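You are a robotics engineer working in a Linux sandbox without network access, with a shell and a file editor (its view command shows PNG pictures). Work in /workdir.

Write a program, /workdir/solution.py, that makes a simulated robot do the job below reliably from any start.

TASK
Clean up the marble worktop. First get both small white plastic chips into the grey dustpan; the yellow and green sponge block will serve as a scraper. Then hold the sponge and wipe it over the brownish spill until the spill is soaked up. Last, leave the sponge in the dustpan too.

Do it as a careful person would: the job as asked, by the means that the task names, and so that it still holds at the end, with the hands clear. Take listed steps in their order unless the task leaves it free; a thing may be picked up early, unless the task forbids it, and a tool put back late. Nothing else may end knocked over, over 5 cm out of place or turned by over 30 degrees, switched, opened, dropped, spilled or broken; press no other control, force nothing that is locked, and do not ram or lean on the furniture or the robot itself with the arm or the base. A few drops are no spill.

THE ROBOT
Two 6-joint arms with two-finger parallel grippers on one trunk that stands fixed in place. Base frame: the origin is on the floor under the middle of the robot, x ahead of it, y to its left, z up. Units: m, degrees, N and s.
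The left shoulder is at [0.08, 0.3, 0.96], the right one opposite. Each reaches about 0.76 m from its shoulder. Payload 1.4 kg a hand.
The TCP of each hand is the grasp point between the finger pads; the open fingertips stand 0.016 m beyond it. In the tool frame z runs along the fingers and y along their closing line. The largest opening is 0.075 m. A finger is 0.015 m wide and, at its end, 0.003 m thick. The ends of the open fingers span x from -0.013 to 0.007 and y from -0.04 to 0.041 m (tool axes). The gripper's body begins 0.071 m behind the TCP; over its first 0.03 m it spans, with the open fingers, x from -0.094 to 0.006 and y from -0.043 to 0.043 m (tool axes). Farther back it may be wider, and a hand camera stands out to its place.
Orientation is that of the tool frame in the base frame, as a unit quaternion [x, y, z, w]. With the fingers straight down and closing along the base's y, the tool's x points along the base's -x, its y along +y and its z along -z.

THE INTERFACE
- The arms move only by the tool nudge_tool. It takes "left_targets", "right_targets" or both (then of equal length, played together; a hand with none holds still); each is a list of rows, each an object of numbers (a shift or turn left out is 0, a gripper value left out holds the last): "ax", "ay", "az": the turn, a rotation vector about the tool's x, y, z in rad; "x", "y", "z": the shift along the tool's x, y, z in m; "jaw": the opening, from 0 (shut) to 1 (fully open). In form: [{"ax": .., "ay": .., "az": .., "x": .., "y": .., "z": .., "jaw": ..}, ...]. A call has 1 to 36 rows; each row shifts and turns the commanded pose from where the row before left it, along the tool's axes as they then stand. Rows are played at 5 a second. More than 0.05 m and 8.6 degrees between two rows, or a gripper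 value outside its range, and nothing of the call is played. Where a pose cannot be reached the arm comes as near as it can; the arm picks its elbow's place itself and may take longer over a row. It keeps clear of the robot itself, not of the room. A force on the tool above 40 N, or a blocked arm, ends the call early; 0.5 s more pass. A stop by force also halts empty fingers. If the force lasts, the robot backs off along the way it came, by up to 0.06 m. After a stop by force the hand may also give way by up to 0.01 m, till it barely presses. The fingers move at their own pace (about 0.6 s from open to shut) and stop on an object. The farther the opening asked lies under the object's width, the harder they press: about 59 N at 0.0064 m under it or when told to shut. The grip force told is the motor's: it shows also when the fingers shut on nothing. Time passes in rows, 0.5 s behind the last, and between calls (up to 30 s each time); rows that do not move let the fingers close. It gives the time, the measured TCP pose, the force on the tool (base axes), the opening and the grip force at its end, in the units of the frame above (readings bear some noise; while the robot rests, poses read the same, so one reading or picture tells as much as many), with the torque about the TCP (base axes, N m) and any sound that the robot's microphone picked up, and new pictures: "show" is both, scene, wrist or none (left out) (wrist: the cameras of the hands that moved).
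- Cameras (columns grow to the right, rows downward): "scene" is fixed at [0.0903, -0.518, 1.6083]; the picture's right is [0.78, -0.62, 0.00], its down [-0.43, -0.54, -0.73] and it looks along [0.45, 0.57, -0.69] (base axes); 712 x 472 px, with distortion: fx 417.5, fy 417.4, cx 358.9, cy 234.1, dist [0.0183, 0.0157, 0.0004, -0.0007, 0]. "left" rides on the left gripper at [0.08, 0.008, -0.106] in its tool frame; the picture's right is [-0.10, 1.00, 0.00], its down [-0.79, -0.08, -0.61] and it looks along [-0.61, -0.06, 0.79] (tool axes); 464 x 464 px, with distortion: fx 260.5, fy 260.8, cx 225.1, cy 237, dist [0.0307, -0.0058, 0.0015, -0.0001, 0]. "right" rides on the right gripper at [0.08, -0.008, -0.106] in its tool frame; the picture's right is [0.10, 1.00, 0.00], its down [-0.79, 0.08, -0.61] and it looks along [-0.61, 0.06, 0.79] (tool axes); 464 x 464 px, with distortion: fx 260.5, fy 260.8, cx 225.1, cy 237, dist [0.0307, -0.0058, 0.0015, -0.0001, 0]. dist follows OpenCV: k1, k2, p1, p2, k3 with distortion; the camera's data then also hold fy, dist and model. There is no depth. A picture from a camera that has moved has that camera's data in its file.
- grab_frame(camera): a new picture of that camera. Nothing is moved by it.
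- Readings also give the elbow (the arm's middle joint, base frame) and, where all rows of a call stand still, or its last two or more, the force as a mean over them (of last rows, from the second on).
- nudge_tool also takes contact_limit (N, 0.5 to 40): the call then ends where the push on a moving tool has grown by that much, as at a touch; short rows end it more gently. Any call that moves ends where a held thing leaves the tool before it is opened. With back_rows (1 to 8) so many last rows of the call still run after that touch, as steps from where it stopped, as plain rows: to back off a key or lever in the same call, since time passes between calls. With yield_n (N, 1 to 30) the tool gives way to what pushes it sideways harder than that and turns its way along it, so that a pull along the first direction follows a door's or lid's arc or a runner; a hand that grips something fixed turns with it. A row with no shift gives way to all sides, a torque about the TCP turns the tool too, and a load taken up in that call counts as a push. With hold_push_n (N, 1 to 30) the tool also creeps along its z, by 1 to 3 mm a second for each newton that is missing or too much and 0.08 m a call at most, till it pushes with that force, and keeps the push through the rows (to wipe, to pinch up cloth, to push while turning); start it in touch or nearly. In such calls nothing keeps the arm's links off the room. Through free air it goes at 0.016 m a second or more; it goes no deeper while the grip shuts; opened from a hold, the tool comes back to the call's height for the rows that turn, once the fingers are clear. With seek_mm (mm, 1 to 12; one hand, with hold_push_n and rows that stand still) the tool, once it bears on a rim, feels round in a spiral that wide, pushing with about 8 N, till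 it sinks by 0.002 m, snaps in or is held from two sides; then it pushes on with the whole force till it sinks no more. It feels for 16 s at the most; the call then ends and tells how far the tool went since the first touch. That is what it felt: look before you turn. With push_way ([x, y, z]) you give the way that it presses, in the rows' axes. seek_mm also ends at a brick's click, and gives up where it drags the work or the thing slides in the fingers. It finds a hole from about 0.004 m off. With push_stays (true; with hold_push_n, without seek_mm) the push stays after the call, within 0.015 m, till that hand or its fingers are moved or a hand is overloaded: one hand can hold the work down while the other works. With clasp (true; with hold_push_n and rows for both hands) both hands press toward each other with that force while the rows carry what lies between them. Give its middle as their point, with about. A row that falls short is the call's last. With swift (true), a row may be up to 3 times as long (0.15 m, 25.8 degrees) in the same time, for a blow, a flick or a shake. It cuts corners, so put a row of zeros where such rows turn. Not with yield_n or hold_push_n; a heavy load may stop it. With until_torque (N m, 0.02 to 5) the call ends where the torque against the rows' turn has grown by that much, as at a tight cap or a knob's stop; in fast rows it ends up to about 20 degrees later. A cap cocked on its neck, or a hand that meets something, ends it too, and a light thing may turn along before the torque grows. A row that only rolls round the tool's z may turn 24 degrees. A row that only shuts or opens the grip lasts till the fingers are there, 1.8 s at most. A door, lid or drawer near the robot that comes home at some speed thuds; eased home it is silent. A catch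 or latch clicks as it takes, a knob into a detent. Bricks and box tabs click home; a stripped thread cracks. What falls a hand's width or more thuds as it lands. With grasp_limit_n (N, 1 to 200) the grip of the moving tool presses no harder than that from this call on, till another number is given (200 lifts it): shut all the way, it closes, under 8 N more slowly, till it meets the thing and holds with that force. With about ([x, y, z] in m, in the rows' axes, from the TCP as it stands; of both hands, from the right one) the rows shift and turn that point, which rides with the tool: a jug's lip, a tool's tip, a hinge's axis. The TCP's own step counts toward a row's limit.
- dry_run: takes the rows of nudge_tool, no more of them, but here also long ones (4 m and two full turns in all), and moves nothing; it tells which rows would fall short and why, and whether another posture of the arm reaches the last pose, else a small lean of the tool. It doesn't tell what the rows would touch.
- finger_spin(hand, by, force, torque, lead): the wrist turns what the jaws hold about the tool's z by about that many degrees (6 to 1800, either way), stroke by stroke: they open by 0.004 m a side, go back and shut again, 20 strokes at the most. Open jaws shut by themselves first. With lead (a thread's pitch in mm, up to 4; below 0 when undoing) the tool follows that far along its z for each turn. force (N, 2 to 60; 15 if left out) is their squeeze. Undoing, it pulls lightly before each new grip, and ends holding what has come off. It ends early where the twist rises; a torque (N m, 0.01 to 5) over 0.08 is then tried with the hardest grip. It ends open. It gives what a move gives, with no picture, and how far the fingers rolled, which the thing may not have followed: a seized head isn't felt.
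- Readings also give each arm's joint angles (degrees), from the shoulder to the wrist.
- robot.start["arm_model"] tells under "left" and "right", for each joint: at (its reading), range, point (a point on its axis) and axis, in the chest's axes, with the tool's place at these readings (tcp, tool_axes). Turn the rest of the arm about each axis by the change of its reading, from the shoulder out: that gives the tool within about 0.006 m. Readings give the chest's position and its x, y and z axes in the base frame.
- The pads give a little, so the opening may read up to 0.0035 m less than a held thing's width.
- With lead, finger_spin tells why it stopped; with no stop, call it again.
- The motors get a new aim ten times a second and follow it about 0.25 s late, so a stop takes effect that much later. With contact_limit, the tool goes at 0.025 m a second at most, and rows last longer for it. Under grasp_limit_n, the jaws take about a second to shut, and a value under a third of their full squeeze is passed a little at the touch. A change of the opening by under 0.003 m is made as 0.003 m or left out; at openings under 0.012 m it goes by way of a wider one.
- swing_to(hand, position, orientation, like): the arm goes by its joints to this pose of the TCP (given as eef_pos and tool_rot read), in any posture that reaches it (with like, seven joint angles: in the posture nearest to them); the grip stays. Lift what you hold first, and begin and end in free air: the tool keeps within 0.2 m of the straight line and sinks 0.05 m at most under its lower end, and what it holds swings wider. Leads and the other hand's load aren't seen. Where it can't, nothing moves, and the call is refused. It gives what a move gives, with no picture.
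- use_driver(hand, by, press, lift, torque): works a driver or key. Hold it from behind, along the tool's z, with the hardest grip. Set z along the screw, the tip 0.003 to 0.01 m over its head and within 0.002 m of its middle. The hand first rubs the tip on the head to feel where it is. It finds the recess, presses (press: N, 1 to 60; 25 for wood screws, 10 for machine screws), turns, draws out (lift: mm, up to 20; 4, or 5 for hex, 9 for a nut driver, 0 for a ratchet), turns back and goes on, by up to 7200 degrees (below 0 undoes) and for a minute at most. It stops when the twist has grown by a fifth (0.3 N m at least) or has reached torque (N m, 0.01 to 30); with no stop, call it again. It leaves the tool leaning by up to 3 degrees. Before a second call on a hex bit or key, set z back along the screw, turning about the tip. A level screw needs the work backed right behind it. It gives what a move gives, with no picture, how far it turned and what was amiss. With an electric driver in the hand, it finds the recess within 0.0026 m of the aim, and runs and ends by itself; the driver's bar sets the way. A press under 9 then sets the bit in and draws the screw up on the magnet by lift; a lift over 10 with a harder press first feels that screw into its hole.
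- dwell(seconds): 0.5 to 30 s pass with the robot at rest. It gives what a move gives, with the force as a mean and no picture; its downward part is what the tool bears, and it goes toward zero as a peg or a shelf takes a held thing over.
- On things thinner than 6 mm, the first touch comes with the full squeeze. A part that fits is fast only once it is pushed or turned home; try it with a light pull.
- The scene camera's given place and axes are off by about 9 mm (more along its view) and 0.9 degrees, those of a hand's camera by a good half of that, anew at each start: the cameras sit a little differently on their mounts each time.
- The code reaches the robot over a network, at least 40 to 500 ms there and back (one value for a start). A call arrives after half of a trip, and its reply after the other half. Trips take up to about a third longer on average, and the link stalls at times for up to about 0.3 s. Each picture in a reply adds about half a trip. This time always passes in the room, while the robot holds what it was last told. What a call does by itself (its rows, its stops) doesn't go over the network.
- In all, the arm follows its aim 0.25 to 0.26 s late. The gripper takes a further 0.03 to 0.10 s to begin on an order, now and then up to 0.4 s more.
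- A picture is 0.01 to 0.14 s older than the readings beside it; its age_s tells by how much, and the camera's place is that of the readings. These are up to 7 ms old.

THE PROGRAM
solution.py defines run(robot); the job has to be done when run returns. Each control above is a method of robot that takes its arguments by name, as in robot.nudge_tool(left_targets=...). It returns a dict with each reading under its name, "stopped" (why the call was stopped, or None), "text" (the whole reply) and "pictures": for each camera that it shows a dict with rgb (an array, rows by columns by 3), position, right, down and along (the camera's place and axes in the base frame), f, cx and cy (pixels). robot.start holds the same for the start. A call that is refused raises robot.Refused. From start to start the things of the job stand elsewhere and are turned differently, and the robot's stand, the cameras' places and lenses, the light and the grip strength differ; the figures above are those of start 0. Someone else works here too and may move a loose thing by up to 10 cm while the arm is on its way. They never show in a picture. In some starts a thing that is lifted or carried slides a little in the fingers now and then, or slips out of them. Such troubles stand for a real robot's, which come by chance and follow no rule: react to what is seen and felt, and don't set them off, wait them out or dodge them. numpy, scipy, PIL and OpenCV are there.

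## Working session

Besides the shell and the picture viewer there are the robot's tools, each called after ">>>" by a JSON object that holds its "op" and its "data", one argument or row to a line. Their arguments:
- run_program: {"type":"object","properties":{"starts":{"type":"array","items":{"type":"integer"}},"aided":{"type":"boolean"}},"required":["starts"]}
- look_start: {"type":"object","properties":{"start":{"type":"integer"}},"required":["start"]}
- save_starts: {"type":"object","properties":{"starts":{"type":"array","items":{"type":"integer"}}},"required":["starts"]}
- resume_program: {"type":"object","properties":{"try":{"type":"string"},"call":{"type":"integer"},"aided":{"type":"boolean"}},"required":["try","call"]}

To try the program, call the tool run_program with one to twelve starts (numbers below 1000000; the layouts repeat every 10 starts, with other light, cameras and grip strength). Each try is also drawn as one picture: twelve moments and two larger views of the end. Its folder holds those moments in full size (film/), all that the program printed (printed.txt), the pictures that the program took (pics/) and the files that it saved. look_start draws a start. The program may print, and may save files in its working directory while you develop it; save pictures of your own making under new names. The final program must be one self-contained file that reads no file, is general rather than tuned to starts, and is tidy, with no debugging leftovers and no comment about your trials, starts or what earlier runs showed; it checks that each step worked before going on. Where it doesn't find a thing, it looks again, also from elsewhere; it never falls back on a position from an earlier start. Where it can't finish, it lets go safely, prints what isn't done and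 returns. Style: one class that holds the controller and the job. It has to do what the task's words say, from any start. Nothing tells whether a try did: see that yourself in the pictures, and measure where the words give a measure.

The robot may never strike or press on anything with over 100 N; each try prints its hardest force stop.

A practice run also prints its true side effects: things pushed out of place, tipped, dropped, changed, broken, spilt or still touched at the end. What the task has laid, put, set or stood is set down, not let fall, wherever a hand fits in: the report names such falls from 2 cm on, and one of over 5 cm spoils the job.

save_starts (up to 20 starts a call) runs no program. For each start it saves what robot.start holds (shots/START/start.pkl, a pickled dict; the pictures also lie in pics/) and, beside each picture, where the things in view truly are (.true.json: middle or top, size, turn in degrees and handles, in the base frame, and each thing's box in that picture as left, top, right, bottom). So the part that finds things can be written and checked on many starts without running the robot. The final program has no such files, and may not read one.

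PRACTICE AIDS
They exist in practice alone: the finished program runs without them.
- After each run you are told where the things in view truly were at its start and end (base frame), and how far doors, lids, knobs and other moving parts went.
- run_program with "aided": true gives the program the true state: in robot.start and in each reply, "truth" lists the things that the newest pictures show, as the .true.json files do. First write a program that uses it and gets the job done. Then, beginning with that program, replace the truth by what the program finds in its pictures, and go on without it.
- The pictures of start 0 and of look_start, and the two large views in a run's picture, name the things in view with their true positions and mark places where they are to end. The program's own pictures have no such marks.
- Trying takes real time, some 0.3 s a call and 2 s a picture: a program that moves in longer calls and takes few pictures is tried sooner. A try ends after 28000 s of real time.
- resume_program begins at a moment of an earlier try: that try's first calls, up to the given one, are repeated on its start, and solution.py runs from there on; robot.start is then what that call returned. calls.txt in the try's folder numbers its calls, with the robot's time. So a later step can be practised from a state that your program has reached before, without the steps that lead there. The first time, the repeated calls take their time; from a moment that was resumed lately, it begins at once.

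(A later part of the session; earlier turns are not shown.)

```bash
cd /workdir/dev && sed -n 428,836p p_job.py
```

```text
    def station(self, yaw):
        """The dustpan's place at a yaw: off the chips and off the spill, which it would smear, and else far left."""
        x = self.edge + PAN_ROOM - np.abs(heading(yaw)[:2]) @ PAN / 2
        ys = self.pan_home[1] + np.arange(-0.02, 0.12, 0.002)
        costs = (gaps(self.spill, x, ys, yaw, PAN) < 0.012).mean(1) - 0.1 * ys
        costs += 20 * np.maximum(0.035 - gaps(self.loose_chips(), x, ys, yaw, PAN).min(1, initial=1), 0)
        return np.array([x, ys[np.argmin(costs)], yaw])

    def scraping_station(self):
        """The dustpan's pose that faces the chips.

        It turns less if the sponge needs the room before its mouth, as far as the chips allow.
        """
        pan = self.station(88)
        for less in map(self.station, (82, 76)):
            if gaps(self.handover_spot(pan), *pan, PAN) > 0.012 or not self.has_strokes(less, FAR_HOLDS[0], 0.01):
                break
            pan = less
        return pan

    @staticmethod
    def pan_grip(pan, depth, tilt, lift=0.0):
        """The tool pose that pinches the dustpan's left wall, which rises with the depth from the lip."""
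        on_wall = depth - PAN_HALF_DEPTH, PAN_HALF_WIDTH, 0.01 + 0.12 * depth + lift
        return placed([on_wall], *pan)[0], attitude(pan[2], tilt)

    def over_pan(self, hand, pan, grip):
        """A pose from which the open hand comes down over the wall, or None if there is none in reach."""
        for back, lift in ((0.045, 0.055), (0.02, 0.055), (0, 0.05), (0.045, 0.042)):
            position, rotation = self.pan_grip(pan, *grip, lift)
            pose = position - back * heading(pan[2]), rotation
            if self.reaches(hand, [pose]):
                return pose
        return None

    def plan_pan_leg(self, way, grips, blocked):
        """A hand and its grip for the dustpan's way, or for a first part of it, and that part; or None.

        The grip keeps away from the blocked depths, where a chip lies by the wall.
        """
        choices = [(hand, grip) for grip in grips for hand in HANDS
                   if all(abs(grip[0] + 0.008 - depth) > 0.03 for depth in blocked)]
        if not choices:
            return None
        reached = np.array([[self.reaches(hand, [self.pan_grip(pan, *grip, lift) for lift in (PAN_LIFT, 0.0)])
                             and self.over_pan(hand, pan, grip) is not None for pan in way] for hand, grip in choices])
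        from_start, to_end = reached.cumprod(1).sum(1), reached[:, ::-1].cumprod(1).sum(1)
        count = from_start.max()
        if count < 2:
            return None
        if count < len(way) or abs(way[-1][2] - way[0][2]) > 65:
            count = np.clip(len(way) // 2 + 1, min(len(way) - to_end.max() + 2, count), count)
        return *choices[np.argmax(from_start >= count)], way[:count]

    def move_pan(self, goal):
        """Lift the dustpan to a goal. A long turn takes more than one grip."""
        doubted = False
        ahead, left = relative(np.reshape(self.chips, (-1, 3)), *self.pan)
        blocked = list(ahead[np.abs(left - PAN_HALF_WIDTH) < 0.058] + PAN_HALF_DEPTH)
        for slack in [1] * 5 + [2] * 5:
            self.locate_pan()
            if self.pan_untouched:
                self.pan_home = self.pan
            end = goal()
            if norm((self.pan - end)[:2]) < 0.02 * slack and abs((self.pan - end)[2]) < 8 * slack:
                return
            yaws = np.linspace(self.pan[2], end[2], int(abs(end[2] - self.pan[2]) / 10) + 2)[1:-1]
            way = [self.pan, *map(self.station, yaws), end]
            short_way, all_grips = np.linspace(*way[:2], 5), PAN_GRIPS + SPARE_PAN_GRIPS
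            plans = (self.plan_pan_leg(*choice) for choice in (
                (way, PAN_GRIPS, blocked), (way, all_grips, blocked), (short_way, all_grips, blocked),
                (way, all_grips, blocked[-1:]), (short_way, all_grips, [])))
            leg = next(filter(None, plans), None)
            if not leg and norm((self.pan - end)[:2]) < 0.045 and abs((self.pan - end)[2]) < 20:
                return
            if not leg:
                raise RuntimeError("the dustpan is out of reach")
            hand, grip, way = leg
            if not self.go(hand, self.over_pan(hand, self.pan, grip), TOP + 0.09):
                continue
            seen = self.find_pan(self.picture("scene"), self.pan, 0.13)
            doubted = not doubted and seen is not None and norm((seen - self.pan)[:2]) > 0.015
            if not doubted and self.lift_pan_along(hand, grip, way) > 0.01:
                blocked.append(grip[0] + 0.008)
        raise RuntimeError("the dustpan can't be brought to its place")

    def lift_pan_along(self, hand, grip, way):
        """Pinch the wall and, if it alone is between the fingers, carry the dustpan. Gives the pinch's width."""
        self.settle(hand, self.pan_grip(way[0], *grip, 0.008), 0.005, 0.015, 2)
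        self.follow(hand, [self.pan_grip(way[0], *grip)], 0.008)
        width = self.jaws(hand, 0.0)
        if 0.001 < width < 0.01:
            self.pan_untouched = False
            self.settle(hand, self.pan_grip(way[0], *grip, PAN_LIFT), 0.006, 0.008, 2)
            for leg in np.array_split(way[1:], (len(way) + 1) // 3):
                if self.state[f"{hand}_width"] < 0.001:
                    break
                self.pan = leg[-1]
                if not self.follow(hand, [self.pan_grip(pan, *grip, PAN_LIFT) for pan in leg], 0.016):
                    break
            else:
                self.follow(hand, [self.pan_grip(way[-1], *grip, PAN_LIFT / 2)], 0.008)
            position, rotation = self.pose(hand)
            if self.state[f"{hand}_width"] > 0.001:
                self.follow(hand, [(np.r_[position[:2], self.pan_grip(self.pan, *grip)[0][2]], rotation)], 0.008)
        self.jaws(hand, 1.0)
        position, rotation = self.pose(hand)
        self.settle(hand, (np.r_[position[:2] - 0.03 * rotation[:2, 2], TOP + 0.075], rotation), 0.012, tries=2)
        return width

    # ------------------------------------------------------------------ scraping

    def loose_chips(self, depth=0.05):
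        return [chip for chip in self.chips if not self.in_pan(chip, depth)]

    def stroke(self, chip, way_out, way_in, slant, side, offset, depth):
        """A chip's track into the pan, and the x, y and azimuth of the sponge that pushes it.

        The track leaves in one direction and curves into another, at a distance to the left of the
        lip's middle. It then crosses the lip at a slant to the sponge's face: that turns a chip
        broadside, where it would jam end-on. A chip that lies at the lip already has no room to
        turn, and is pushed across obliquely. The chip rides offset from the middle of the face.
        """
        def inside(place):
            return relative(place, *self.pan)[0][0] + PAN_HALF_DEPTH

        def onward(start, way, goal):
            length = max(goal - inside(start), 0.01) / np.cos(np.radians(way))
            return np.linspace(start, start + length * heading(self.pan[2] + way), LAST_STEPS + 1)[1:]

        if inside(chip) < -0.055:
            entry = placed([(-0.04 - PAN_HALF_DEPTH, side, 0)], *self.pan)[0]
            first, last, span = heading(way_out), heading(self.pan[2] + way_in), norm(entry - chip) / 3
            t = np.linspace(0, 1, 16)[:, None]
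            track = np.vstack([chip - 0.028 * first, (1 - t) ** 3 * chip + 3 * t * (1 - t) ** 2 * (chip + span * first)
                               + 3 * t ** 2 * (1 - t) * (entry - span * last) + t ** 3 * entry])
            ways, across = bearing(np.gradient(track, axis=0)), way_in + slant
        else:
            across = np.clip(way_out - self.pan[2], *OBLIQUE)
            track = np.array([chip - 0.028 * heading(self.pan[2] + across), chip])
            ways = self.pan[2] + np.r_[np.full(2 + LAST_STEPS, across), (across + way_in) / 2]
        track = np.vstack([track, onward(track[-1], across, 0.02)])
        track = np.vstack([track, onward(track[-1], way_in, depth)])
        ways = np.r_[ways, np.full(len(track) - len(ways), self.pan[2] + way_in)]
        middles = track - (SPONGE[1] / 2 + 0.011) * heading(ways) - offset * heading(ways - 90)
        return track, np.c_[middles[:, :2], ways - 90]

    def stroke_cost(self, track, poses, other, walls):
        """How much a stroke bends, and what it risks with the edge, lip, walls, clutter and the other chip."""
        inland = track[1:, 0] - self.edge
        cost = 0.012 * np.abs(np.diff(poses[:, 2])).sum() + 100 * max(0, min(inland[0], 0.07) - inland.min())
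        cost += 150 * max(0, 0.06 - inland[0]) * max(0, 0.5 + np.sin(np.radians(poses[0, 2])))
        cost += 40 * max(0, self.edge - poses[0, 0])
        if len(poses) == 2 + 2 * LAST_STEPS and not self.in_pan(track[1], 0.004):
            cost += 0.08 * max(0, 40 - abs(poses[0, 2] + 90 - self.pan[2]))
        cost += 400 * max(0, 0.012 - gaps(walls, *poses.T).min())
        cost += 200 * max(0, np.abs(relative(track[-2 * LAST_STEPS:], *self.pan)[1]).max() + 0.04 - PAN_HALF_WIDTH)
        clutter = gaps(self.clutter, *poses.T).min(0, initial=1)
        cost += 100 * max(0, 0.015 - clutter.min(initial=1)) + 0.1 * (clutter == 0).sum()
        if other is not None and self.in_pan(other, 0.04):
            cost += 15 * max(0, 0.045 - norm(track[-1] - other))
        elif other is not None:
            room = gaps(other, *poses.T)[:, 0] - CHIP[0] / 2
            ahead, left = relative(other, *poses[np.argmax(room < 0.004)])
            cost += 600 * max(0, 0.012 - room[0])
            if room.min() < 0.004 and abs(ahead) < 0.03 and left > 0:
                cost += 1.5
            else:
                cost += 250 * max(0, 0.012 - room.min()) * (2 if other[0] - self.edge < 0.07 else 1)
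        return cost

    def plan_stroke(self, hold):
        """A chip and the sponge's poses for the safest stroke within the right arm's reach, or None."""
        walls, options, reached = self.pan_walls()[::2], [], {}
        for chip in self.loose_chips():
            other = next((each for each in self.chips if each is not chip), None)
            failed = [azimuth for place, azimuth in self.tried if norm(chip - place) < 0.015]
            for shape in STROKE_SHAPES if len(failed) < 4 else ():
                track, poses = self.stroke(chip, *shape, STROKE_DEPTHS[0])
                cost = self.stroke_cost(track, poses, other, walls) + 2 * abs(chip[1] - self.pan[1])
                cost += sum(3 + (abs(poses[0, 2] - azimuth) < 8) for azimuth in failed)
                cost += 12 * abs(relative(track[-1], *self.pan)[1][0] + 0.04)
                cost += 0.5 * (shape[2] > 0) + 40 * abs(shape[4] - 0.006)
                options += [(cost - 25 * depth, chip, (*shape, depth)) for depth in STROKE_DEPTHS]
        for _, chip, shape in sorted(options, key=lambda option: option[0]):
            poses = self.stroke(chip, *shape)[1]
            for pose, height in [(poses[-1], 0.05), (poses[0], 0.055), *product(poses[::5], [GRIP_HEIGHT + DROOP])]:
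                key = (*np.round(pose, 3), height)
                if key not in reached:
                    reached[key] = self.reaches("right", [holding(*pose, hold, height)])
                if not reached[key]:
                    break
            else:
                return chip, poses
        return None

    def has_strokes(self, pan, hold, spare):
        """Whether each chip would have a stroke with the dustpan at a pose, with so much reach to spare."""
        trial = copy(self)
        trial.pan = pan
        for chip in self.loose_chips():
            trial.chips = [chip + [spare, 0, 0]]
            if not trial.plan_stroke(hold):
                return False
        return True

    def update_chips(self, known, before):
        """See where the dustpan and the chips are now."""
        cam = self.picture("scene")
        if self.hidden(cam, self.pan_walls()).mean() < 0.2:
            pan = self.find_pan(cam, self.pan, 0.13)
            self.pan = self.pan if pan is None else pan
        self.chips = self.chips_in(cam, known, before)

    def survey(self, known):
        """Clear the scene camera's view of the chips and their way to the dustpan, and look."""
        if self.grip:
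            self.lookout("right", np.vstack([np.linspace(chip, np.r_[self.pan[:2], TOP], 6) for chip in self.chips]))
        if not self.grip:
            self.rest("right")
        self.update_chips(known, self.before["turned"])

    def hold_pan(self):
        """Press on the back of the dustpan's floor with the left fingertips, or the chips would shove it."""
        poses = [(spot, attitude(-20, 32)) for spot in
                 placed([(0.07, left, PAN_FLOOR + 0.024) for left in (0.01, 0.025, 0.04, 0.055)], *self.pan)]
        self.jaws("left", 0.1)
        if self.go("left", self.first_in_reach("left", poses)):
            self.press("left", HOLD_FORCE)

    def push_along(self, poses):
        """Push a chip along a stroke, in short legs. The sponge is pressed down, or it would roll over the chip."""
        self.settle("right", self.held(*poses[0], 0.005), 0.004, 0.01, 3)
        # Pressed down beyond the worktop's edge, the sponge would sink and catch on it.
        while len(poses) > LAST_STEPS + 2 and self.pose("right")[0][0] < self.edge - 0.006:
            poses = poses[1:]
            self.follow("right", [self.held(*poses[0], 0.001)], 0.01)
        self.press("right", SCRAPE_FORCE)
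        curve, crossing, run_in = np.split(poses[2:], [-2 * LAST_STEPS, -LAST_STEPS])
        count = int(norm(np.diff(curve[:, :2], axis=0), axis=1).sum() / 0.06) + 1
        for leg in filter(len, [*np.array_split(curve, count), crossing, run_in]):
            self.slide("right", [self.held(*pose, 0) for pose in leg[::-2][::-1]], SCRAPE_FORCE, 0.012)
            if self.state["stopped"] or norm(self.pose("right")[0][:2] - self.held(*leg[-1], 0)[0][:2]) > 0.035:
                break
        position, rotation = self.pose("right")
        self.follow("right", [(position - 0.02 * rotation[:, 1] + 0.035 * UP, rotation)], 0.015)
        self.rise("right", TOP + self.grip["height"] + 0.04)

    def scrape_once(self, chip, poses):
        self.hold_pan()
        if self.carry("right", self.held(*poses[0], 0.03)):
            self.tried.append((chip, poses[0, 2]))
            self.push_along(poses)
            self.still_holds("right")
        self.rest("left")
        self.jaws("left", 1.0)
        self.survey([each for each in self.chips if gaps(each, *poses.T).min() > CHIP[0]])

    def scrape_chips(self):
        """Scrape until no chip shows outside or no stroke is left, and lay the sponge down for the left hand."""
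        self.tried = []
        for _ in range(14):
            if not self.loose_chips():
                break
            if not self.grip:
                hold = next((hold for hold in FAR_HOLDS if self.has_strokes(self.pan, hold, 0.005)), FAR_HOLDS[1])
                self.take_sponge("right", [hold])
                self.survey(self.chips)
                continue
            stroke = self.plan_stroke(self.grip["hold"])
            if not stroke:
                break
            self.scrape_once(*stroke)
        if self.grip:
            self.pass_sponge("right")
        self.rest("right")

    # ------------------------------------------------------------------ wiping

    def wipe_spill(self):
        """Wipe at least twice, and until no stain shows; True if it is gone."""
        stain = left_over = np.vstack([self.spill, self.spill_in(self.picture("scene"), self.before["home"])])
        wipes = 0
        for _ in range(8):
            if not self.grip:
                self.take_sponge("left", self.holds_for("left", *self.spot_in_pan()))
            if self.wipe(stain) and self.lookout("left", self.spill):
                wipes += 1
                left_over = self.spill_in(self.picture("scene"), self.before["home"])
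                if wipes > 1 and not len(left_over):
                    break
                stain = left_over if len(left_over) else self.spill
        return len(left_over) < len(self.spill) / 10

    def wipe(self, stain):
        """Rub the sponge to and fro over a stain, in lanes side by side."""
        low, high = stain.min(0), stain.max(0)
        ys = np.linspace(low[1] + 0.008, high[1] - 0.008, int((high[1] - low[1]) / 0.03) + 2)
        ys = np.maximum(ys, self.pan_walls()[:, 1].max() + SPONGE[1] / 2 + 0.014)
        xs = np.clip(np.linspace(low[0] - 0.005, high[0] + 0.005, 12), self.edge + 0.03, self.edge + 0.17)
        xs = [xs[0]] + [x for x in xs if self.reaches("left", [self.held(x, ys[0], 0, 0)])]
        if not self.carry("left", self.held(xs[0], ys[0], 0, 0.025)):
            return False
        self.settle("left", self.held(xs[0], ys[0], 0, 0.008), 0.004, 0.01, 3)
        self.press("left", WIPE_FORCE)
        for y in ys:
            self.slide("left", [self.held(x, y, 0, 0) for x in (xs[0], xs[-1], xs[0])], WIPE_FORCE, 0.012)
        self.rise("left", TOP + self.grip["height"] + 0.035)
        return self.still_holds("left")

    # ------------------------------------------------------------------ the job

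    def spot_in_pan(self):
        """The place on the dustpan's floor that has the most room for the sponge."""
        offsets = np.array(list(product(np.arange(-0.03, 0.041, 0.01), np.arange(-0.07, 0.071, 0.01), (0, -15, -30))))
        spots = np.c_[placed(offsets * [1, 1, 0], *self.pan)[:, :2], offsets[:, 2] + self.pan[2]]
        room = np.minimum(gaps(self.chips, *spots.T).min(1, initial=1) - CHIP[0] / 2,
                          gaps(self.pan_walls(), *spots.T).min(1) - 0.012)
        costs = -np.minimum(room, 0.012) * 10 + norm(offsets[:, :2], axis=1) - 0.0003 * offsets[:, 2]
        costs += 2 * np.maximum(norm(spots[:, :2] - SHOULDERS["left"][:2], axis=1) - 0.585, 0)
        hold = self.grip["hold"] if self.grip else HOLDS[-1]
        for spot in spots[np.argsort(costs)]:
            if self.reaches("left", [holding(*spot, hold, height) for height in (0.06, GRIP_HEIGHT)]):
                return spot
        raise RuntimeError("the dustpan is out of reach")

    def get_ready(self):
        """Clear the view, put the cameras right and find the things."""
        for hand in HANDS:
            self.follow(hand, [(np.r_[self.pose(hand)[0][:2], TOP + 0.08], attitude(0, 16))], 0.045)
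            self.rest(hand)
        self.locate_edge()
        for hand in HANDS:
            self.align_hand_camera(hand)
            self.rest(hand)
        self.align_scene_camera("left")
        self.locate_pan()
        self.chips = self.chips_in(self.picture("scene"))
        self.remember("home")
        self.locate_spill()
        self.park_sponge()

    def turn_pan(self):
        """Turn the dustpan to face the chips, and lay the sponge before it for the right hand."""
        self.move_pan(self.scraping_station)
        self.locate_chips()
        if "turned" not in self.before:
            self.remember("turned")
        self.pass_sponge("left")
        laid = self.sponge["at"]
        self.align_scene_camera("right")
        if norm((self.sponge["at"] - laid)[:2]) < 0.035:
            self.leeway["left"] = (laid - self.sponge["at"]) * [1, 1, 0]     # the two hands' measures differ
        self.locate_pan()
        self.clutter = self.find_clutter(self.picture("scene"), self.edge)

    def gather_chips(self):
        """Scrape the chips into the dustpan and put it back; True if both are seen in it."""
        for last in (False, False, True):
            self.turn_pan()
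            self.scrape_chips()
            self.park_sponge()
            self.locate_chips()
            gathered = len(self.chips) - len(self.loose_chips(0.03))
            if last or not self.loose_chips(0.03):
                self.move_pan(lambda: self.pan_home - [0.008, 0.005, 0])
                self.chips = self.chips_in(self.picture("scene"), before=self.before["home"])
                if not self.loose_chips(0.025):
                    return 2 in (gathered, len(self.chips))
        return False

    def stow_sponge(self):
        """Lay the sponge in the dustpan; True if it shows there once the hand is away."""
        for _ in range(5):
            self.update_chips(self.chips, self.before["home"])
            self.lay_sponge("left", *self.spot_in_pan(), floor=0.003)
            self.locate_sponge("left")
            self.locate_pan()
            if self.in_pan(self.sponge["at"], 0.05):
                return True
        return False

    def work(self):
        self.get_ready()
        if self.gather_chips():
            del self.undone["chips"]
        if self.wipe_spill():
            del self.undone["spill"]
        if self.stow_sponge():
            del self.undone["sponge"]

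    def clear_hand(self, hand):
        """Set down what a hand still holds, and take it aside."""
        if self.state[f"{hand}_width"] < 0.07:
            self.put_down(hand)
        self.rest(hand)

    def run(self):
        for step, *arguments in [(self.work,), (self.clear_hand, "left"), (self.clear_hand, "right")]:
            try:
                step(*arguments)
            except (RuntimeError, ValueError, self.robot.Refused) as trouble:
                print(f"Stopped: {trouble}.")
        if self.undone:
            print(f"Not done: {'; '.join(self.undone.values())}.")


def run(robot):
    WorktopCleaner(robot).run()
```

```bash
cd /workdir/dev && cat p_move.py; cat build.sh sh.sh s.sh; cat shuffle.py
```

```text
class WorktopCleaner:
    def __init__(self, robot):
        self.robot = robot
        self.state = dict(robot.start)
        self.mounts = {hand: np.zeros(3) for hand in HANDS}   # hand cameras' offsets, in tool axes
        self.leans = {hand: np.zeros(3) for hand in HANDS}    # hands' true attitudes less their readings
        self.sinks = {hand: 0.007 for hand in HANDS}          # how far the hands lie below their readings
        self.leeway = {hand: np.zeros(3) for hand in HANDS}   # how far beyond a handover spot each has to reach
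        self.sightings = []                 # scene pixels of places that a hand has measured
        self.scene_error = np.zeros(6)      # shift and turn that put the scene camera right
        self.edge = None                    # x of the worktop's front edge
        self.pan = self.pan_home = None     # x, y and yaw
        self.pan_untouched = True
        self.chips, self.clutter, self.spill = [], [], None
        self.tried = []                     # the earlier strokes: each one's chip and first azimuth
        self.before = {}                    # scene pictures from before the dustpan and the chips were moved
        self.sponge = None                  # where it was last seen or left
        self.grip = None                    # how the sponge is held
        self.undone = {"chips": "scrape the chips into the dustpan and put it back",
                       "spill": "wipe up the spill", "sponge": "leave the sponge in the dustpan"}

    # ------------------------------------------------------------------ arms

    def pose(self, hand):
        position = self.state[f"{hand}_eef_pos"] - self.sinks[hand] * UP
        return position, Rotation.from_quat(self.state[f"{hand}_tool_rot"]).as_matrix()

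    def joints(self, hand):
        return np.radians(self.state[f"{hand}_joint angles"])[JOINTS]

    def chain(self, hand, joints):
        """The tool's pose at these joint angles, with each joint's axis and a point on it."""
        model = self.robot.start["arm_model"][hand]
        turn, shift = np.array(self.state["chest axes"], float).T, self.state["chest position"] - self.sinks[hand] * UP
        axes, points = [], []
        for i, angle in zip(JOINTS, joints):
            axis, point = np.array(model["axis"][i]), np.array(model["point"][i])
            axes.append(turn @ axis)
            points.append(turn @ point + shift)
            turn = turn @ cv2.Rodrigues(axis * (angle - np.radians(model["at"][i])))[0]
            shift = points[-1] - turn @ point
        return (turn @ model["tcp"] + shift, turn @ np.array(model["tool_axes"]).T), np.array(axes), np.array(points)

    def solve(self, hand, pose):
        """Joint angles for a pose, or None if it is not well within reach."""
        model = self.robot.start["arm_model"][hand]
        low, high = np.radians(np.array(model["range"])[JOINTS].T + [JOINT_MARGINS, -JOINT_MARGINS])
        joints = np.radians(model["at"])[JOINTS]
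        for _ in range(40):
            (position, rotation), axes, points = self.chain(hand, joints)
            miss = np.r_[pose[0] - position, 0.3 * turn_between(rotation, pose[1], rotation)]
            if norm(miss) < 5e-4:
                return joints
            jacobian = np.vstack([np.cross(axes, position - points).T, 0.3 * axes.T])
            step = jacobian.T @ np.linalg.solve(jacobian @ jacobian.T + 1e-4 * np.eye(6), miss)
            joints = np.clip(joints + step * min(1, 0.4 / np.abs(step).max()), low, high)
        return None

    def reaches(self, hand, poses):
        return all(self.solve(hand, pose) is not None for pose in poses)

    def first_in_reach(self, hand, poses):
        """The first of these poses that the hand reaches, or else the last."""
        return next((pose for pose in poses if self.reaches(hand, [pose])), poses[-1])

    def hidden(self, cam, places, postures=None, radius=ARM_RADIUS):
        """Which places the arms and a held sponge hide from a camera, now or at the given joint angles."""
        balls = []
        for hand, joints in (postures or {hand: self.joints(hand) for hand in HANDS}).items():
            (position, rotation), _, points = self.chain(hand, joints)
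            spine = [*points[1:], position - 0.04 * rotation[:, 2], position + rotation @ CAMERA]
            balls += [np.linspace(a, b, 7) for a, b in zip(spine, spine[1:])]
            if self.grip and self.grip["hand"] == hand:
                balls.append(position + 0.02 * rotation[:, 2])
        balls = np.vstack(balls) - cam["position"]
        rays = np.asarray(places) - cam["position"]
        along = (rays / norm(rays, axis=-1, keepdims=True)) @ balls.T
        return (((balls ** 2).sum(1) - along ** 2 < radius ** 2) & (along > 0.15)).any(-1)

    def play(self, hand, rows, **options):
        """Run rows; False if something stopped them."""
        for first in range(0, len(rows), 36):
            self.state.update(self.robot.nudge_tool(**{f"{hand}_targets": rows[first:first + 36]}, **options))
            if self.state["stopped"]:
                return False
        return True

    def jaws(self, hand, opening, squeeze=200):
        """Open or shut the fingers; gives the width that they come to."""
        self.play(hand, [{"jaw": opening}, {"x": 0.0}], grasp_limit_n=squeeze)
        return self.state[f"{hand}_width"]

    def squeezes_sponge(self, hand):
        return self.state[f"{hand}_grip_force"] > 1.5 and self.state[f"{hand}_width"] > 0.015

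    def follow(self, hand, poses, step=0.03, **options):
        """Move through poses in straight lines; True if the hand gets to the last.

        The rows start from the measured pose, so each call also makes up for the arm's sag and lag.
        If the soft sponge is reported lost while the fingers still squeeze it, the move goes on.
        """
        for _ in range(4):
            position, rotation = self.pose(hand)
            rows, places, goals = [], [], []
            for i, (goal, facing) in enumerate(poses):
                way, turn = goal - position, turn_between(rotation, facing)
                count = int(max(norm(way), 0.32 * norm(turn)) / step) + 1
                for _ in range(count):
                    row = np.r_[rotation.T @ way, turn] / count
                    rows.append(dict(zip(("x", "y", "z", "ax", "ay", "az"), row.tolist())))
                    position, rotation = position + way / count, rotation @ cv2.Rodrigues(turn / count)[0]
                    places.append(position)
                    goals.append(i)
            if self.play(hand, rows, **options):
                return norm(self.pose(hand)[0] - position) < 0.025
            if not ("left the tool" in self.state["stopped"] and self.squeezes_sponge(hand)):
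                break
            poses = poses[goals[np.argmin(norm(places - self.pose(hand)[0], axis=1))]:]
        return False

    @staticmethod
    def pressing(rotation, force):
        """The options that keep a tool pressed straight down, during a call and after it."""
        return {"hold_push_n": force, "push_way": (rotation.T @ -UP).tolist(), "push_stays": True}

    def press(self, hand, force):
        """Press straight down and keep that up; more gently if the touch stops the hand."""
        for share in (1, 0.6):
            if self.play(hand, [{"x": 0.0}] * 10, **self.pressing(self.pose(hand)[1], share * force)):
                return

    def slide(self, hand, poses, force, step):
        """Move through poses on the level, pressed on what lies under the tool."""
        position, rotation = self.pose(hand)
        level = [(np.r_[goal[:2], position[2]], facing) for goal, facing in poses]
        return self.follow(hand, level, step, **self.pressing(rotation, force))

    def settle(self, hand, pose, tolerance, step=0.02, tries=4):
        """Move to a pose in free air, and correct until the hand reads it."""
        for _ in range(tries):
            if not self.follow(hand, [pose], step):
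                return False
            if np.abs(self.pose(hand)[0] - pose[0]).max() < tolerance:
                break
        return True

    def travel(self, hand, pose):
        """Swing to a pose by the joints, which keeps them in range, without sinking on the way."""
        start, end = self.joints(hand), self.solve(hand, pose)
        if end is None:
            return False
        floor = [-np.inf, -np.inf, min(self.pose(hand)[0][2], pose[0][2])]
        count = int(np.degrees(np.abs(end - start)).max() / 7) + 1
        way = [self.chain(hand, joints)[0] for joints in np.linspace(start, end, count + 1)[1:-1]]
        way = [(np.maximum(position, floor), rotation) for position, rotation in way]
        return self.follow(hand, way + [pose], 0.045)

    def above(self, hand, pose, height):
        """A pose at about this height over the given one, drawn back as far as the reach needs."""
        back = heading(bearing(self.chain(hand, self.joints(hand))[2][0] - pose[0]))
        for lower, inward in (*product((0, 0.015, 0.03), (0, 0.015, 0.03)), (0.03, 0.06)):
            lifted = np.r_[pose[0][:2], max(height - lower, pose[0][2])] + inward * back, pose[1]
            if self.reaches(hand, [lifted]):
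                return lifted
        return pose

    def rise(self, hand, height):
        """Lift the hand to about a height, at first straight up; True if it gets there."""
        position, rotation = self.pose(hand)
        first = position + np.clip(height - position[2], 0, 0.022) * UP, rotation
        top = self.above(hand, first, height)
        way = [first, top] if self.reaches(hand, [first]) else [top]
        for _ in range(4):
            if self.pose(hand)[0][2] > top[0][2] - 0.012:
                return True
            self.follow(hand, way, 0.022)
            way = [top]
        return self.pose(hand)[0][2] > min(top[0][2] - 0.012, TOP + 0.07)

    def go(self, hand, pose, height=CLEAR):
        """Rise to a height, cross over to a pose and come down to it; True if the hand gets there."""
        over = self.above(hand, pose, height)
        return (self.rise(hand, height) and self.travel(hand, over)
                and (norm(over[0] - pose[0]) < 0.002 or self.follow(hand, [pose])))

    def rest(self, hand):
        """Take an empty hand aside, out of the other's way and of the scene camera's view."""
        way = 65 * HANDS[hand]
        pose = SHOULDERS[hand] + (CLEAR - TOP) * UP + 0.25 * heading(way), attitude(way, 20)
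        if norm(self.pose(hand)[0] - pose[0]) > 0.03 and not any(self.go(hand, pose) for _ in range(3)):
            raise RuntimeError(f"the {hand} arm is blocked")
#!/bin/bash
# build.sh [debug|verbose]
cd /workdir/dev
python3 - "$1" <<'P'
import sys
parts=[open(f).read().strip('\n') for f in ('p_head.py','p_move.py','p_see.py','p_job.py')]
s=parts[0]+'\n\n\n'+'\n\n'.join(parts[1:])+'\n'
if sys.argv[1]: s+='VERBOSE=%s\n'%(sys.argv[1]=='verbose')+open('debug.py').read()
open('../solution.py','w').write(s); compile(s,'s','exec')
P
#!/bin/bash
cd /workdir/dev; ./build.sh debug; echo "SEED = ${1:-0}; FAR = ${2:-0}" >> ../solution.py; cat shuffle.py >> ../solution.py; python3 -m py_compile ../solution.py
#!/bin/bash
# s.sh RUN FROM TO : compact log
awk -v a="$2" -v b="$3" '{ if (match($0,/\[[0-9]+[] ]/) && RSTART<8) n=substr($0,RSTART+1,RLENGTH-2)+0 } n>=a && n<=b' /workdir/runs/$1/dbg.txt | grep -v "holds_sponge -> True" | sed -E 's/ rot \[[^]]*\]//; s/ True at//; s/  +/ /g; s/\[ /[/g; s/ \]/]/g; s/TRUE/T/' | cut -c1-150

# ---------------- development: rearrange the things first (aided)
_run = run
def run(robot):
    import io, contextlib, zlib
    rng = np.random.default_rng(zlib.crc32(robot.start['pictures']['scene']['rgb'].tobytes()) + SEED)
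    p = _Proxy(robot); j = WorktopCleaner(p); notes = []
    def things():
        t = robot.grab_frame(camera='scene')['truth']; p.n += 1
        return {n: [x for x in t if x['name'] == n] for n in ('dustpan', 'sponge', 'corner block')}
    with contextlib.redirect_stdout(open('pre.txt', 'w')):
        for hand in HANDS:
            j.follow(hand, [(np.r_[j.pose(hand)[0][:2], TOP + 0.08], attitude(0, 16))], 0.045); j.rest(hand)
        t = things(); C = np.array(t['dustpan'][0]['centre']) - [0.0615, 0, 0]; edge = j.edge = C[0] - 0.125
        chips = [(np.array(c['centre']), c['yaw']) for c in t['corner block']]
        def pick(lo, hi):
            u = rng.beta(0.6, 0.6)
            return lo + u * (hi - lo)
        def reachable(place, azimuths):
            for tilt in ((46,) if FAR and i == 0 else (15, 25, 35, 44)):
                for az in azimuths:
                    if j.reaches('right', [(np.r_[place[:2], TOP + h], attitude(az, tilt)) for h in (0.018, 0.06)]): return az, tilt
        for i, (at, yaw) in enumerate(chips):
            for _ in range(400):
                goal = np.array([edge + (rng.uniform(0.18, 0.215) if FAR and i == 0 else pick(0.025, 0.215)), C[1] + pick(-0.335 if not (FAR and i == 0) else -0.25, -0.15), TOP])
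                if any(norm((goal - c[0])[:2]) < 0.055 for k, c in enumerate(chips) if k != i): continue
                radial = bearing(at - SHOULDERS['right'])
                azs = [nearest_turn(yaw, radial), nearest_turn(yaw + 90, radial)]; rng.shuffle(azs)
                azs = [a for a in azs if abs(a - radial) < 75 and (abs(a) < 40 or at[1] < C[1] - 0.19)]
                a = reachable(at, azs)
                turn = rng.uniform(-60, 60) if goal[1] < C[1] - 0.175 else rng.uniform(-10, 50)
                if a and all(j.reaches('right', [(np.r_[goal[:2], TOP + h], attitude(turn, a[1]))]) for h in (0.018, 0.05)): break
            else:
                notes.append('chip stays'); continue
            R, R2 = attitude(*a), attitude(turn, a[1])
            j.jaws('right', 0.72 if abs(nearest_turn(a[0] - yaw, 0)) > 45 else 0.55)
            j.go('right', (np.r_[at[:2], TOP + 0.06], R)); j.settle('right', (np.r_[at[:2], TOP + 0.05], R), 0.003)
            j.settle('right', (np.r_[at[:2], TOP + 0.021], R), 0.003, 0.01, 3)
            w = j.jaws('right', 0.0)
            if w > 0.008:
                z = j.pose('right')[0][2]
                j.go('right', (np.r_[goal[:2], TOP + 0.06], R2), TOP + 0.075); j.settle('right', (np.r_[goal[:2], z + 0.008], R2), 0.003)
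                j.follow('right', [(np.r_[goal[:2], z - 0.002], R2)], 0.008); chips[i] = (goal, 0)
            else: notes.append('chip missed')
            j.jaws('right', min(1, (max(w, 0.016) + 0.014) / 0.075)); j.rise('right', CLEAR)
        j.jaws('right', 1.0); j.rest('right')
        j.align_hand_camera('left'); j.rest('left')
        for _ in range(100):
            spot = edge + pick(0.05, 0.15), C[1] + pick(0.31, 0.42), rng.uniform(-80, 100)
            if j.holds_for('left', *spot) != FAR_HOLDS[-1:]: break
        try: j.place_sponge('left', *spot)
        except RuntimeError as e: notes.append(str(e))
        for hand in HANDS: j.rest(hand)
        t = things()
        for hand in HANDS: j.go(hand, (np.array([0.33, 0.3 * HANDS[hand], TOP + 0.08]), attitude(0, 16)))
    print('calls', p.n, 'chips', [(round(float(c['centre'][0] - edge), 3), round(float(c['centre'][1] - C[1]), 3), c['centre'][2], c['yaw']) for c in t['corner block']],
          'sponge', [(round(float(c['centre'][0] - edge), 3), round(float(c['centre'][1] - C[1]), 3)) for c in t['sponge']], notes)
    class Later:
        start = {**robot.start, **{k: v for k, v in j.state.items() if k != 'pictures'}}
        Refused, nudge_tool, grab_frame = robot.Refused, staticmethod(robot.nudge_tool), staticmethod(robot.grab_frame)
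    global _OFFSET
    _OFFSET = p.n
    _run(Later)
_pinit = _Proxy.__init__
_OFFSET = 0
def _pi(s, robot): _pinit(s, robot); s.n = _OFFSET
_Proxy.__init__ = _pi
```

```bash
cd /workdir/dev && ls /workdir/runs | tail -14; for r in /workdir/runs/055_start11 /workdir/runs/055_start1; do echo == $r; tail -45 $r/dbg.txt | grep -v "holds_sponge -> True" | sed -E 's/ rot \[[^]]*\]//; s/ True at//; s/  +/ /g; s/\[ /[/g; s/ \]/]/g; s/TRUE/T/' | cut -c1-190; done
```

```text
054_start71
054_start9
055_start1
055_start101
055_start11
055_start111
055_start121
055_start131
055_start31
055_start41
055_start51
055_start61
055_start81
055_start91
== /workdir/runs/055_start11
 [408] l [0.559 0.151 0.935] err [-4. -1. 1.] F [7.8, -3.2, 5.0] w 0.038
 [409] l False at [0.537 0.158 0.953] err [-22. 7. -30.] F [-6.4, 2.6, -2.5] w 0.0378
 [410] l [0.559 0.15 0.973] err [-0. -1. -10.] F [-3.9, 1.9, -2.7] w 0.0378
 T sponge [0.586, 0.157, 0.965] 0.986
[411 660s] lookout left <(605, 3)>
 [412] l [0.559 0.15 1.007] err [0. 0. 8.] F [-4.4, 1.6, -3.2] w 0.0378
 [413] l [0.547 0.444 0.995] err [1. 1. -5.] F [8.5, 2.1, 2.4] w 0.0378
 T sponge [0.571, 0.445, 0.984] 1.004
[415] spill_in -> [] 
[416] find_pan -> [0.614 -0.047 -3.25] 
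[416] chips_in -> ([0.602 -0.024 0.92], [0.618 -0.008 0.92]) 
[416] spot_in_pan -> [0.583 -0.055 -33.25] 1.0s
[416 665s] lay_sponge left 0.5834 -0.05531 -33.25
 [417] l [0.546 0.444 1.024] err [-1. -0. 2.] F [-4.1, -1.3, -3.0] w 0.0378
 [418] l [0.535 -0.024 1.029] err [-2. 1. 8.] F [-11.9, 7.7, -6.1] w 0.0378
 [419] l [0.56 -0.042 0.972] err [-2. -1. -1.] F [-11.5, 8.1, -4.6] w 0.0378
 T sponge [0.585, -0.046, 0.962] 0.981
 [421] l [0.566 -0.045 0.962] err [5. -4. 4.] F [7.6, -5.6, 5.0] w 0.0378
 [422] l [0.563 -0.043 0.96] err [1. -2. 1.] F [8.5, -6.7, 4.0] w 0.0378
 [423] l [0.562 -0.043 0.954] err [1. -2. 8.] F [6.4, -5.5, 4.9] w 0.0379
 [423 678s] let_go left
 !! 424 None ["left hand out of reach, approached as far as the arm can: row 1 (row 1: the arm can't take that pose from this posture; short by 0.0 m and 5.0 degrees)", "left joints allow a 
 [424] jaws -> 0.0748 
 [425] l False at [0.556 -0.036 0.964] err [-11. 11. -31.] F [-5.7, 2.0, -3.9] w 0.0748
 [426] l [0.57 -0.046 1.011] err [3. 2. 16.] F [-3.7, 2.6, -2.6] w 0.0748
 T sponge [0.591, -0.057, 0.95] 0.976
 [427] sight_sponge -> {at=[0.585 -0.08 0.964], yaw=136.5, lean=[-0.225 0.289], standing=False, whole=True, misfit=0.003059, doubt=0.008213} 
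 [428] l [0.572 -0.049 0.958] err [2. -3. -1.] F [9.6, -5.8, 4.1] w 0.0749
 [429] jaws -> 0.0362 
 [430] jaws -> 0.075 
 [431] l [0.567 -0.046 0.997] err [-0. -0. 2.] F [-11.1, 7.7, -5.7] w 0.075
 T sponge [0.589, -0.052, 0.957] 0.989
 [432] sight_sponge -> {at=[0.586 -0.062 0.932], yaw=134.9, lean=[0.014 0.011], standing=True, whole=True, misfit=0.01016, doubt=0.01114} 
[432 693s] locate_sponge left
 [433] l [0.557 -0.038 1.009] err [2. -1. -16.] F [-6.4, 4.3, -4.8] w 0.075
 [434] l [0.554 -0.038 1.027] err [-1. -1. 2.] F [-5.0, 4.7, -5.5] w 0.075
 [435] l [0.169 0.529 1.023] err [3. 3. -2.] F [2.3, 2.7, 3.0] w 0.075
 T corner [0.619, -0.016, 0.932] 97.0 1 [0.924, 0.94]
 T corner [0.635, -0.008, 0.932] 96.0 89 [0.924, 0.94]
 [436] sponge_in -> {at=[0.591 -0.047 0.92], yaw=135.1, lean=[0. 0.], standing=True, whole=True, misfit=0.01551, doubt=0.0146} 
[437] find_pan -> [0.614 -0.047 -3.25] 
mounts {'left': array([-0.001, 0.002, -0.005]), 'right': array([0.006, 0.004, -0.006])} leans {'left': array([-0.781, 3.995, 0.646]), 'right': array([0., 0., 0.])} sinks {'left': np.float64(
== /workdir/runs/055_start1
 [453] l [0.558 0.154 0.938] err [1. 0. -0.] F [9.7, -2.6, 6.2] w 0.0361
 !! 454 stopped in row 4 (left hand): the held thing left the tool; the commanded pose is now the measured one ["left joints allow a turn about the tool's z of: [130.0, -100.0]", 'stopped in
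 [455] l [0.557 0.154 0.977] err [-1. 0. -10.] F [-2.9, 0.8, -2.9] w 0.0359
 T sponge [0.584, 0.161, 0.965] 0.986
[456 736s] lookout left <(626, 3)>
 [457] l [0.556 0.154 1.01] err [-1. -1. 7.] F [-4.2, 2.4, -3.9] w 0.0359
 [458] l [0.537 0.442 1.] err [1. -2. -4.] F [4.4, 1.4, 1.9] w 0.0359
 T sponge [0.562, 0.443, 0.986] 1.006
[460] spill_in -> [] 
[461] find_pan -> [0.618 -0.048 0.] 
[461] chips_in -> ([0.632 -0.004 0.92], [0.617 -0.009 0.92]) 
[461] spot_in_pan -> [0.588 -0.048 -30.] 
[461 740s] lay_sponge left 0.5875 -0.04798 -30
 [462] l [0.537 0.442 1.029] err [0. 1. 4.] F [-4.4, -1.9, -3.8] w 0.0359
 [463] l [0.538 -0.017 1.032] err [-2. 2. 7.] F [-9.7, 7.7, -5.3] w 0.0359
 [464] l [0.563 -0.034 0.969] err [-2. 1. -8.] F [-9.2, 5.7, -3.5] w 0.0359
 T sponge [0.588, -0.035, 0.956] 0.975
 [466] l [0.57 -0.038 0.965] err [5. -3. 2.] F [10.5, -7.0, 4.0] w 0.0359
 [467] l [0.566 -0.036 0.963] err [1. -1. 1.] F [9.9, -7.1, 3.8] w 0.0359
 [468] l [0.566 -0.035 0.958] err [1. -1. 8.] F [8.6, -5.6, 4.0] w 0.0359
 [468 752s] let_go left
 [469] jaws -> 0.0749 
 [470] l [0.552 -0.026 0.979] err [-1. 1. -16.] F [8.1, -5.5, 2.6] w 0.0749
 [471] l [0.551 -0.026 0.996] err [-2. 1. 1.] F [0.6, 0.7, -0.8] w 0.0749
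 T sponge [0.582, -0.04, 0.966] 0.995
 [472] sight_sponge -> {at=[0.581 -0.055 0.963], yaw=131.4, lean=[-0.057 -0.281], standing=False, whole=True, misfit=0.003577, doubt=0.007785} 
 [473] l [0.553 -0.026 0.946] err [1. -1. -0.] F [6.5, -5.1, 1.5] w 0.0749
 !! 474 stopped in row 2 (left hand): the held thing left the tool; the commanded pose is now the measured one ["left joints allow a turn about the tool's z of: [120.0, -110.0]", 'stopped in
 [474] jaws -> 0.0361 
 [475] jaws -> 0.0749 
 [476] l [0.552 -0.026 1.] err [-1. -0. 5.] F [-10.5, 7.1, -4.1] w 0.0749
 T sponge [0.59, -0.041, 0.948] 0.972
 [477] sight_sponge -> {at=[0.579 -0.06 0.936], yaw=137.6, lean=[-0.201 0.135], standing=False, whole=True, misfit=0.003055, doubt=0.005871} 
[477 766s] locate_sponge left
 [478] l [0.541 -0.018 1.008] err [1. -0. -17.] F [11.4, -7.9, 4.5] w 0.0749
 [479] l [0.54 -0.018 1.033] err [-0. 0. 8.] F [7.6, -5.1, 3.7] w 0.0749
 [480] l [0.168 0.531 1.021] err [2. 4. -4.] F [1.9, 0.1, 0.5] w 0.0749
 T corner [0.64, -0.008, 0.932] 113.0 0 [0.924, 0.94]
 T corner [0.624, -0.012, 0.932] -67.0 0 [0.924, 0.94]
 [481] sponge_in -> {at=[0.595 -0.029 0.92], yaw=137.8, lean=[0. 0.], standing=False, whole=True, misfit=0.01167, doubt=0.01099} 
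[482] find_pan -> [0.618 -0.048 0.25] 
mounts {'left': array([-0. , 0.001, 0.001]), 'right': array([0.003, -0.001, -0.002])} leans {'left': array([-0.914, 4.38 , 0.854]), 'right': array([6.033, -3.062, -5.458])} sinks {'left': np
```

```bash
cd /workdir/dev && cat debug.py; for r in 31 61; do grep -n -i "force\|stop" /workdir/runs/055_start$r/printed.txt | cut -c1-250 | head; grep -n -i "stop" /workdir/runs/055_start$r/calls.txt | cut -c1-200 | head; done
```

```text
# ---------------- development hooks (not part of the final program)
import pickle, time, traceback, sys
PROBE = VERBOSE
np.set_printoptions(precision=3, suppress=True, linewidth=220)
def _short(v):
    if isinstance(v, dict): return '{cam}' if 'rgb' in v else '{' + ', '.join(f'{k}={_short(x)}' for k, x in v.items()) + '}'
    if callable(v): return ''
    if isinstance(v, np.ndarray): return str(np.round(v, 4)) if v.size < 7 else f'<{v.shape}>'
    if isinstance(v, (tuple, list)): return '(' + ', '.join(_short(x) for x in v[:4]) + ')'
    if isinstance(v, (float, np.floating)): return '%.4g' % v
    return str(v)
class _Proxy:
    def __init__(s, robot): s.r = robot; s.start = robot.start; s.Refused = robot.Refused; s.n = 0; s.t = 0; s.log = []; s.truth = None; s.depth = 0; s.last = {}; s.snaps = {}
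    def nudge_tool(s, **k):
        o = s.r.nudge_tool(**k); s.n += 1; s.t = o['time']
        h = 'left' if 'left_targets' in k else 'right'
        s.log.append(('move', s.n, h, k, {a: b for a, b in o.items() if a != 'pictures'}))
        if o['stopped'] or 'reach' in o['text'] or 'sound' in o['text']: print(' ' * s.depth, '!!', s.n, o['stopped'], [l for l in o['text'].split('\n') if not l.startswith(('left_', 'right_', 'chest', 'time'))][:3])
        return o
    def grab_frame(s, camera):
        o = s.r.grab_frame(camera=camera); s.n += 1
        if o.get('truth'):
            for i, t in enumerate(x for x in o['truth'] if x['name'] in ('dustpan', 'sponge', 'corner block')):
                if camera != 'scene' and t['name'] != 'sponge': continue
                txt = f"{t['name'][:6]} {t['centre']} {t.get('yaw', '')} {t.get('tilt', '')} {t.get('foot_top_z', t.get('top_z'))}"
                if t['name'] == 'dustpan': txt += ' C=' + str(np.array(t['centre']) + 0.0615 * heading(t['yaw']))
                if txt not in s.last: print(' ' * s.depth, '   TRUE', txt); s.last[txt] = 1
        s.log.append(('pic', s.n, camera, {a: b for a, b in o['pictures'][camera].items() if a != 'rgb'}, o.get('truth')))
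        return o
def _wrap(name, mode):
    f = getattr(WorktopCleaner, name)
    def g(self, *a, **k):
        p = self.robot
        if mode == 'in': print(' ' * p.depth + f'[{p.n} {p.t:.0f}s] {name}', *map(_short, a)); p.depth += 1
        if mode == 'in': p.snaps.setdefault(p.n, pickle.dumps({k: v for k, v in self.__dict__.items() if k != 'robot'}) if name in ('scrape_once', 'wipe', 'move_pan') else None)
        t0 = time.process_time()
        try: r = f(self, *a, **k)
        finally:
            if mode == 'in': p.depth -= 1
        if mode == 'out': print(' ' * p.depth + f'[{p.n}] {name} ->', _short(r), self.state[a[0] + '_grip_force'] if name == 'holds_sponge' else '', '%.1fs' % (time.process_time() - t0) if time.process_time() - t0 > 1 else '')
        if mode == 'move':
            pos, R = self.pose(a[0]); goal = a[1][-1]
            e = (pos - goal[0]) * 1000
            if PROBE and {sys._getframe(i).f_code.co_name for i in (1, 2)} & {'push_along', 'lift_pan_along'}: p.grab_frame('scene')
            print(' ' * p.depth + f'[{p.n}] {a[0][0]} {r} at', pos, 'err', e.round(0), 'rot', np.degrees(turn_between(goal[1], R)).round(1), 'F', self.state[a[0] + '_wrist_force'], 'w', self.state[a[0] + '_width'])
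        return r
    setattr(WorktopCleaner, name, g)
for _n in 'align_hand_camera align_scene_camera take_sponge lay_sponge move_pan lift_pan_along scrape_once hold_pan wipe nudge_sponge grip_sponge lookout locate_sponge let_go'.split(): _wrap(_n, 'in')
for _n in 'jaws sight_sponge sponge_in chips_in handover_spot spot_in_pan has_strokes scraping_station find_pan find_edge holds_sponge spill_in'.split():
    if hasattr(WorktopCleaner, _n): _wrap(_n, 'out')
_wrap('follow', 'move')
_press = WorktopCleaner.press
def _p(self, h, *a):
    _press(self, h, *a); print(' ' * self.robot.depth + f'[{self.robot.n}] {h[0]} press', self.pose(h)[0], 'F', self.state[h + '_wrist_force'], 'w', self.state[h + '_width'])
WorktopCleaner.press = _p
def run(robot):
    import io, contextlib
    p = _Proxy(robot); j = WorktopCleaner(p); buf = open('dbg.txt', 'w', buffering=1)
    with contextlib.redirect_stdout(buf):
        try: j.run()
        except Exception: traceback.print_exc(file=sys.stdout)
        print('mounts', j.mounts, 'leans', {h: np.degrees(v) for h, v in j.leans.items()}, 'sinks', j.sinks, 'scene', j.scene_error, 'edge', j.edge, 'leeway', j.leeway)
    buf.close(); t = open('dbg.txt').read()
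    print('undone', len(j.undone), {k: t.count('] ' + k) for k in ('take_sponge', 'lay_sponge', 'scrape_once', 'lift_pan_along', 'wipe ', 'holds_sponge -> False', 'locate_sponge', 'nudge_sponge')}, '!!', t.count('!!'), [l for l in t.split('\n') if l.startswith(('Stopped', 'Not done')) or 'Error' in l])
    pickle.dump(p.snaps, open('snaps.pkl', 'wb'))
    pickle.dump(p.log, open('log.pkl', 'wb'))
```

```bash
cd /workdir/runs; ls 055_start31; cat 055_start31/printed.txt | cut -c1-300; for r in 31 61; do echo == $r; grep -n '!!' 055_start$r/dbg.txt | cut -c1-170 | grep -v "out of reach" | head -20; grep -c . 055_start$r/pre.txt; head -3 055_start$r/calls.txt | cut -c1-200;  grep -n -i "force" 055_start$r/pre.txt | cut -c1-250 | head; done
```

```text
calls.txt
dbg.txt
film
film.png
log.pkl
pics
pre.txt
printed.txt
snaps.pkl
solution.py
calls 80 chips [(0.207, -0.16, 0.928, 94.0), (0.044, -0.215, 0.928, 84.0)] sponge [(0.097, 0.38)] []
undone 0 {'take_sponge': 7, 'lay_sponge': 7, 'scrape_once': 2, 'lift_pan_along': 5, 'wipe ': 2, 'holds_sponge -> False': 0, 'locate_sponge': 1, 'nudge_sponge': 0} !! 1 []
== 31
435:   !! 422 stopped in row 8 (left hand): the held thing left the tool; the commanded pose is now the measured one ["left joints allow a turn about the tool's z of: [14
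90
1 1.2 s nudge_tool
2 2.1 s nudge_tool
3 4.7 s nudge_tool
19: !! 20 stopped in row 2 (right hand): the force on the tool passed its limit at 40 N (the readings are from after the stop); the commanded pose is now the measured one ["right joints allow a turn about the tool's z of: [110.0, -120.0]", 'stops so 
== 61
83
1 1.2 s nudge_tool
2 2.2 s nudge_tool
3 4.8 s nudge_tool
19: !! 20 stopped in row 2 (right hand): the force on the tool passed its limit at 40 N (the readings are from after the stop); the commanded pose is now the measured one ["right joints allow a turn about the tool's z of: [100.0, -130.0]", 'stops so 
```

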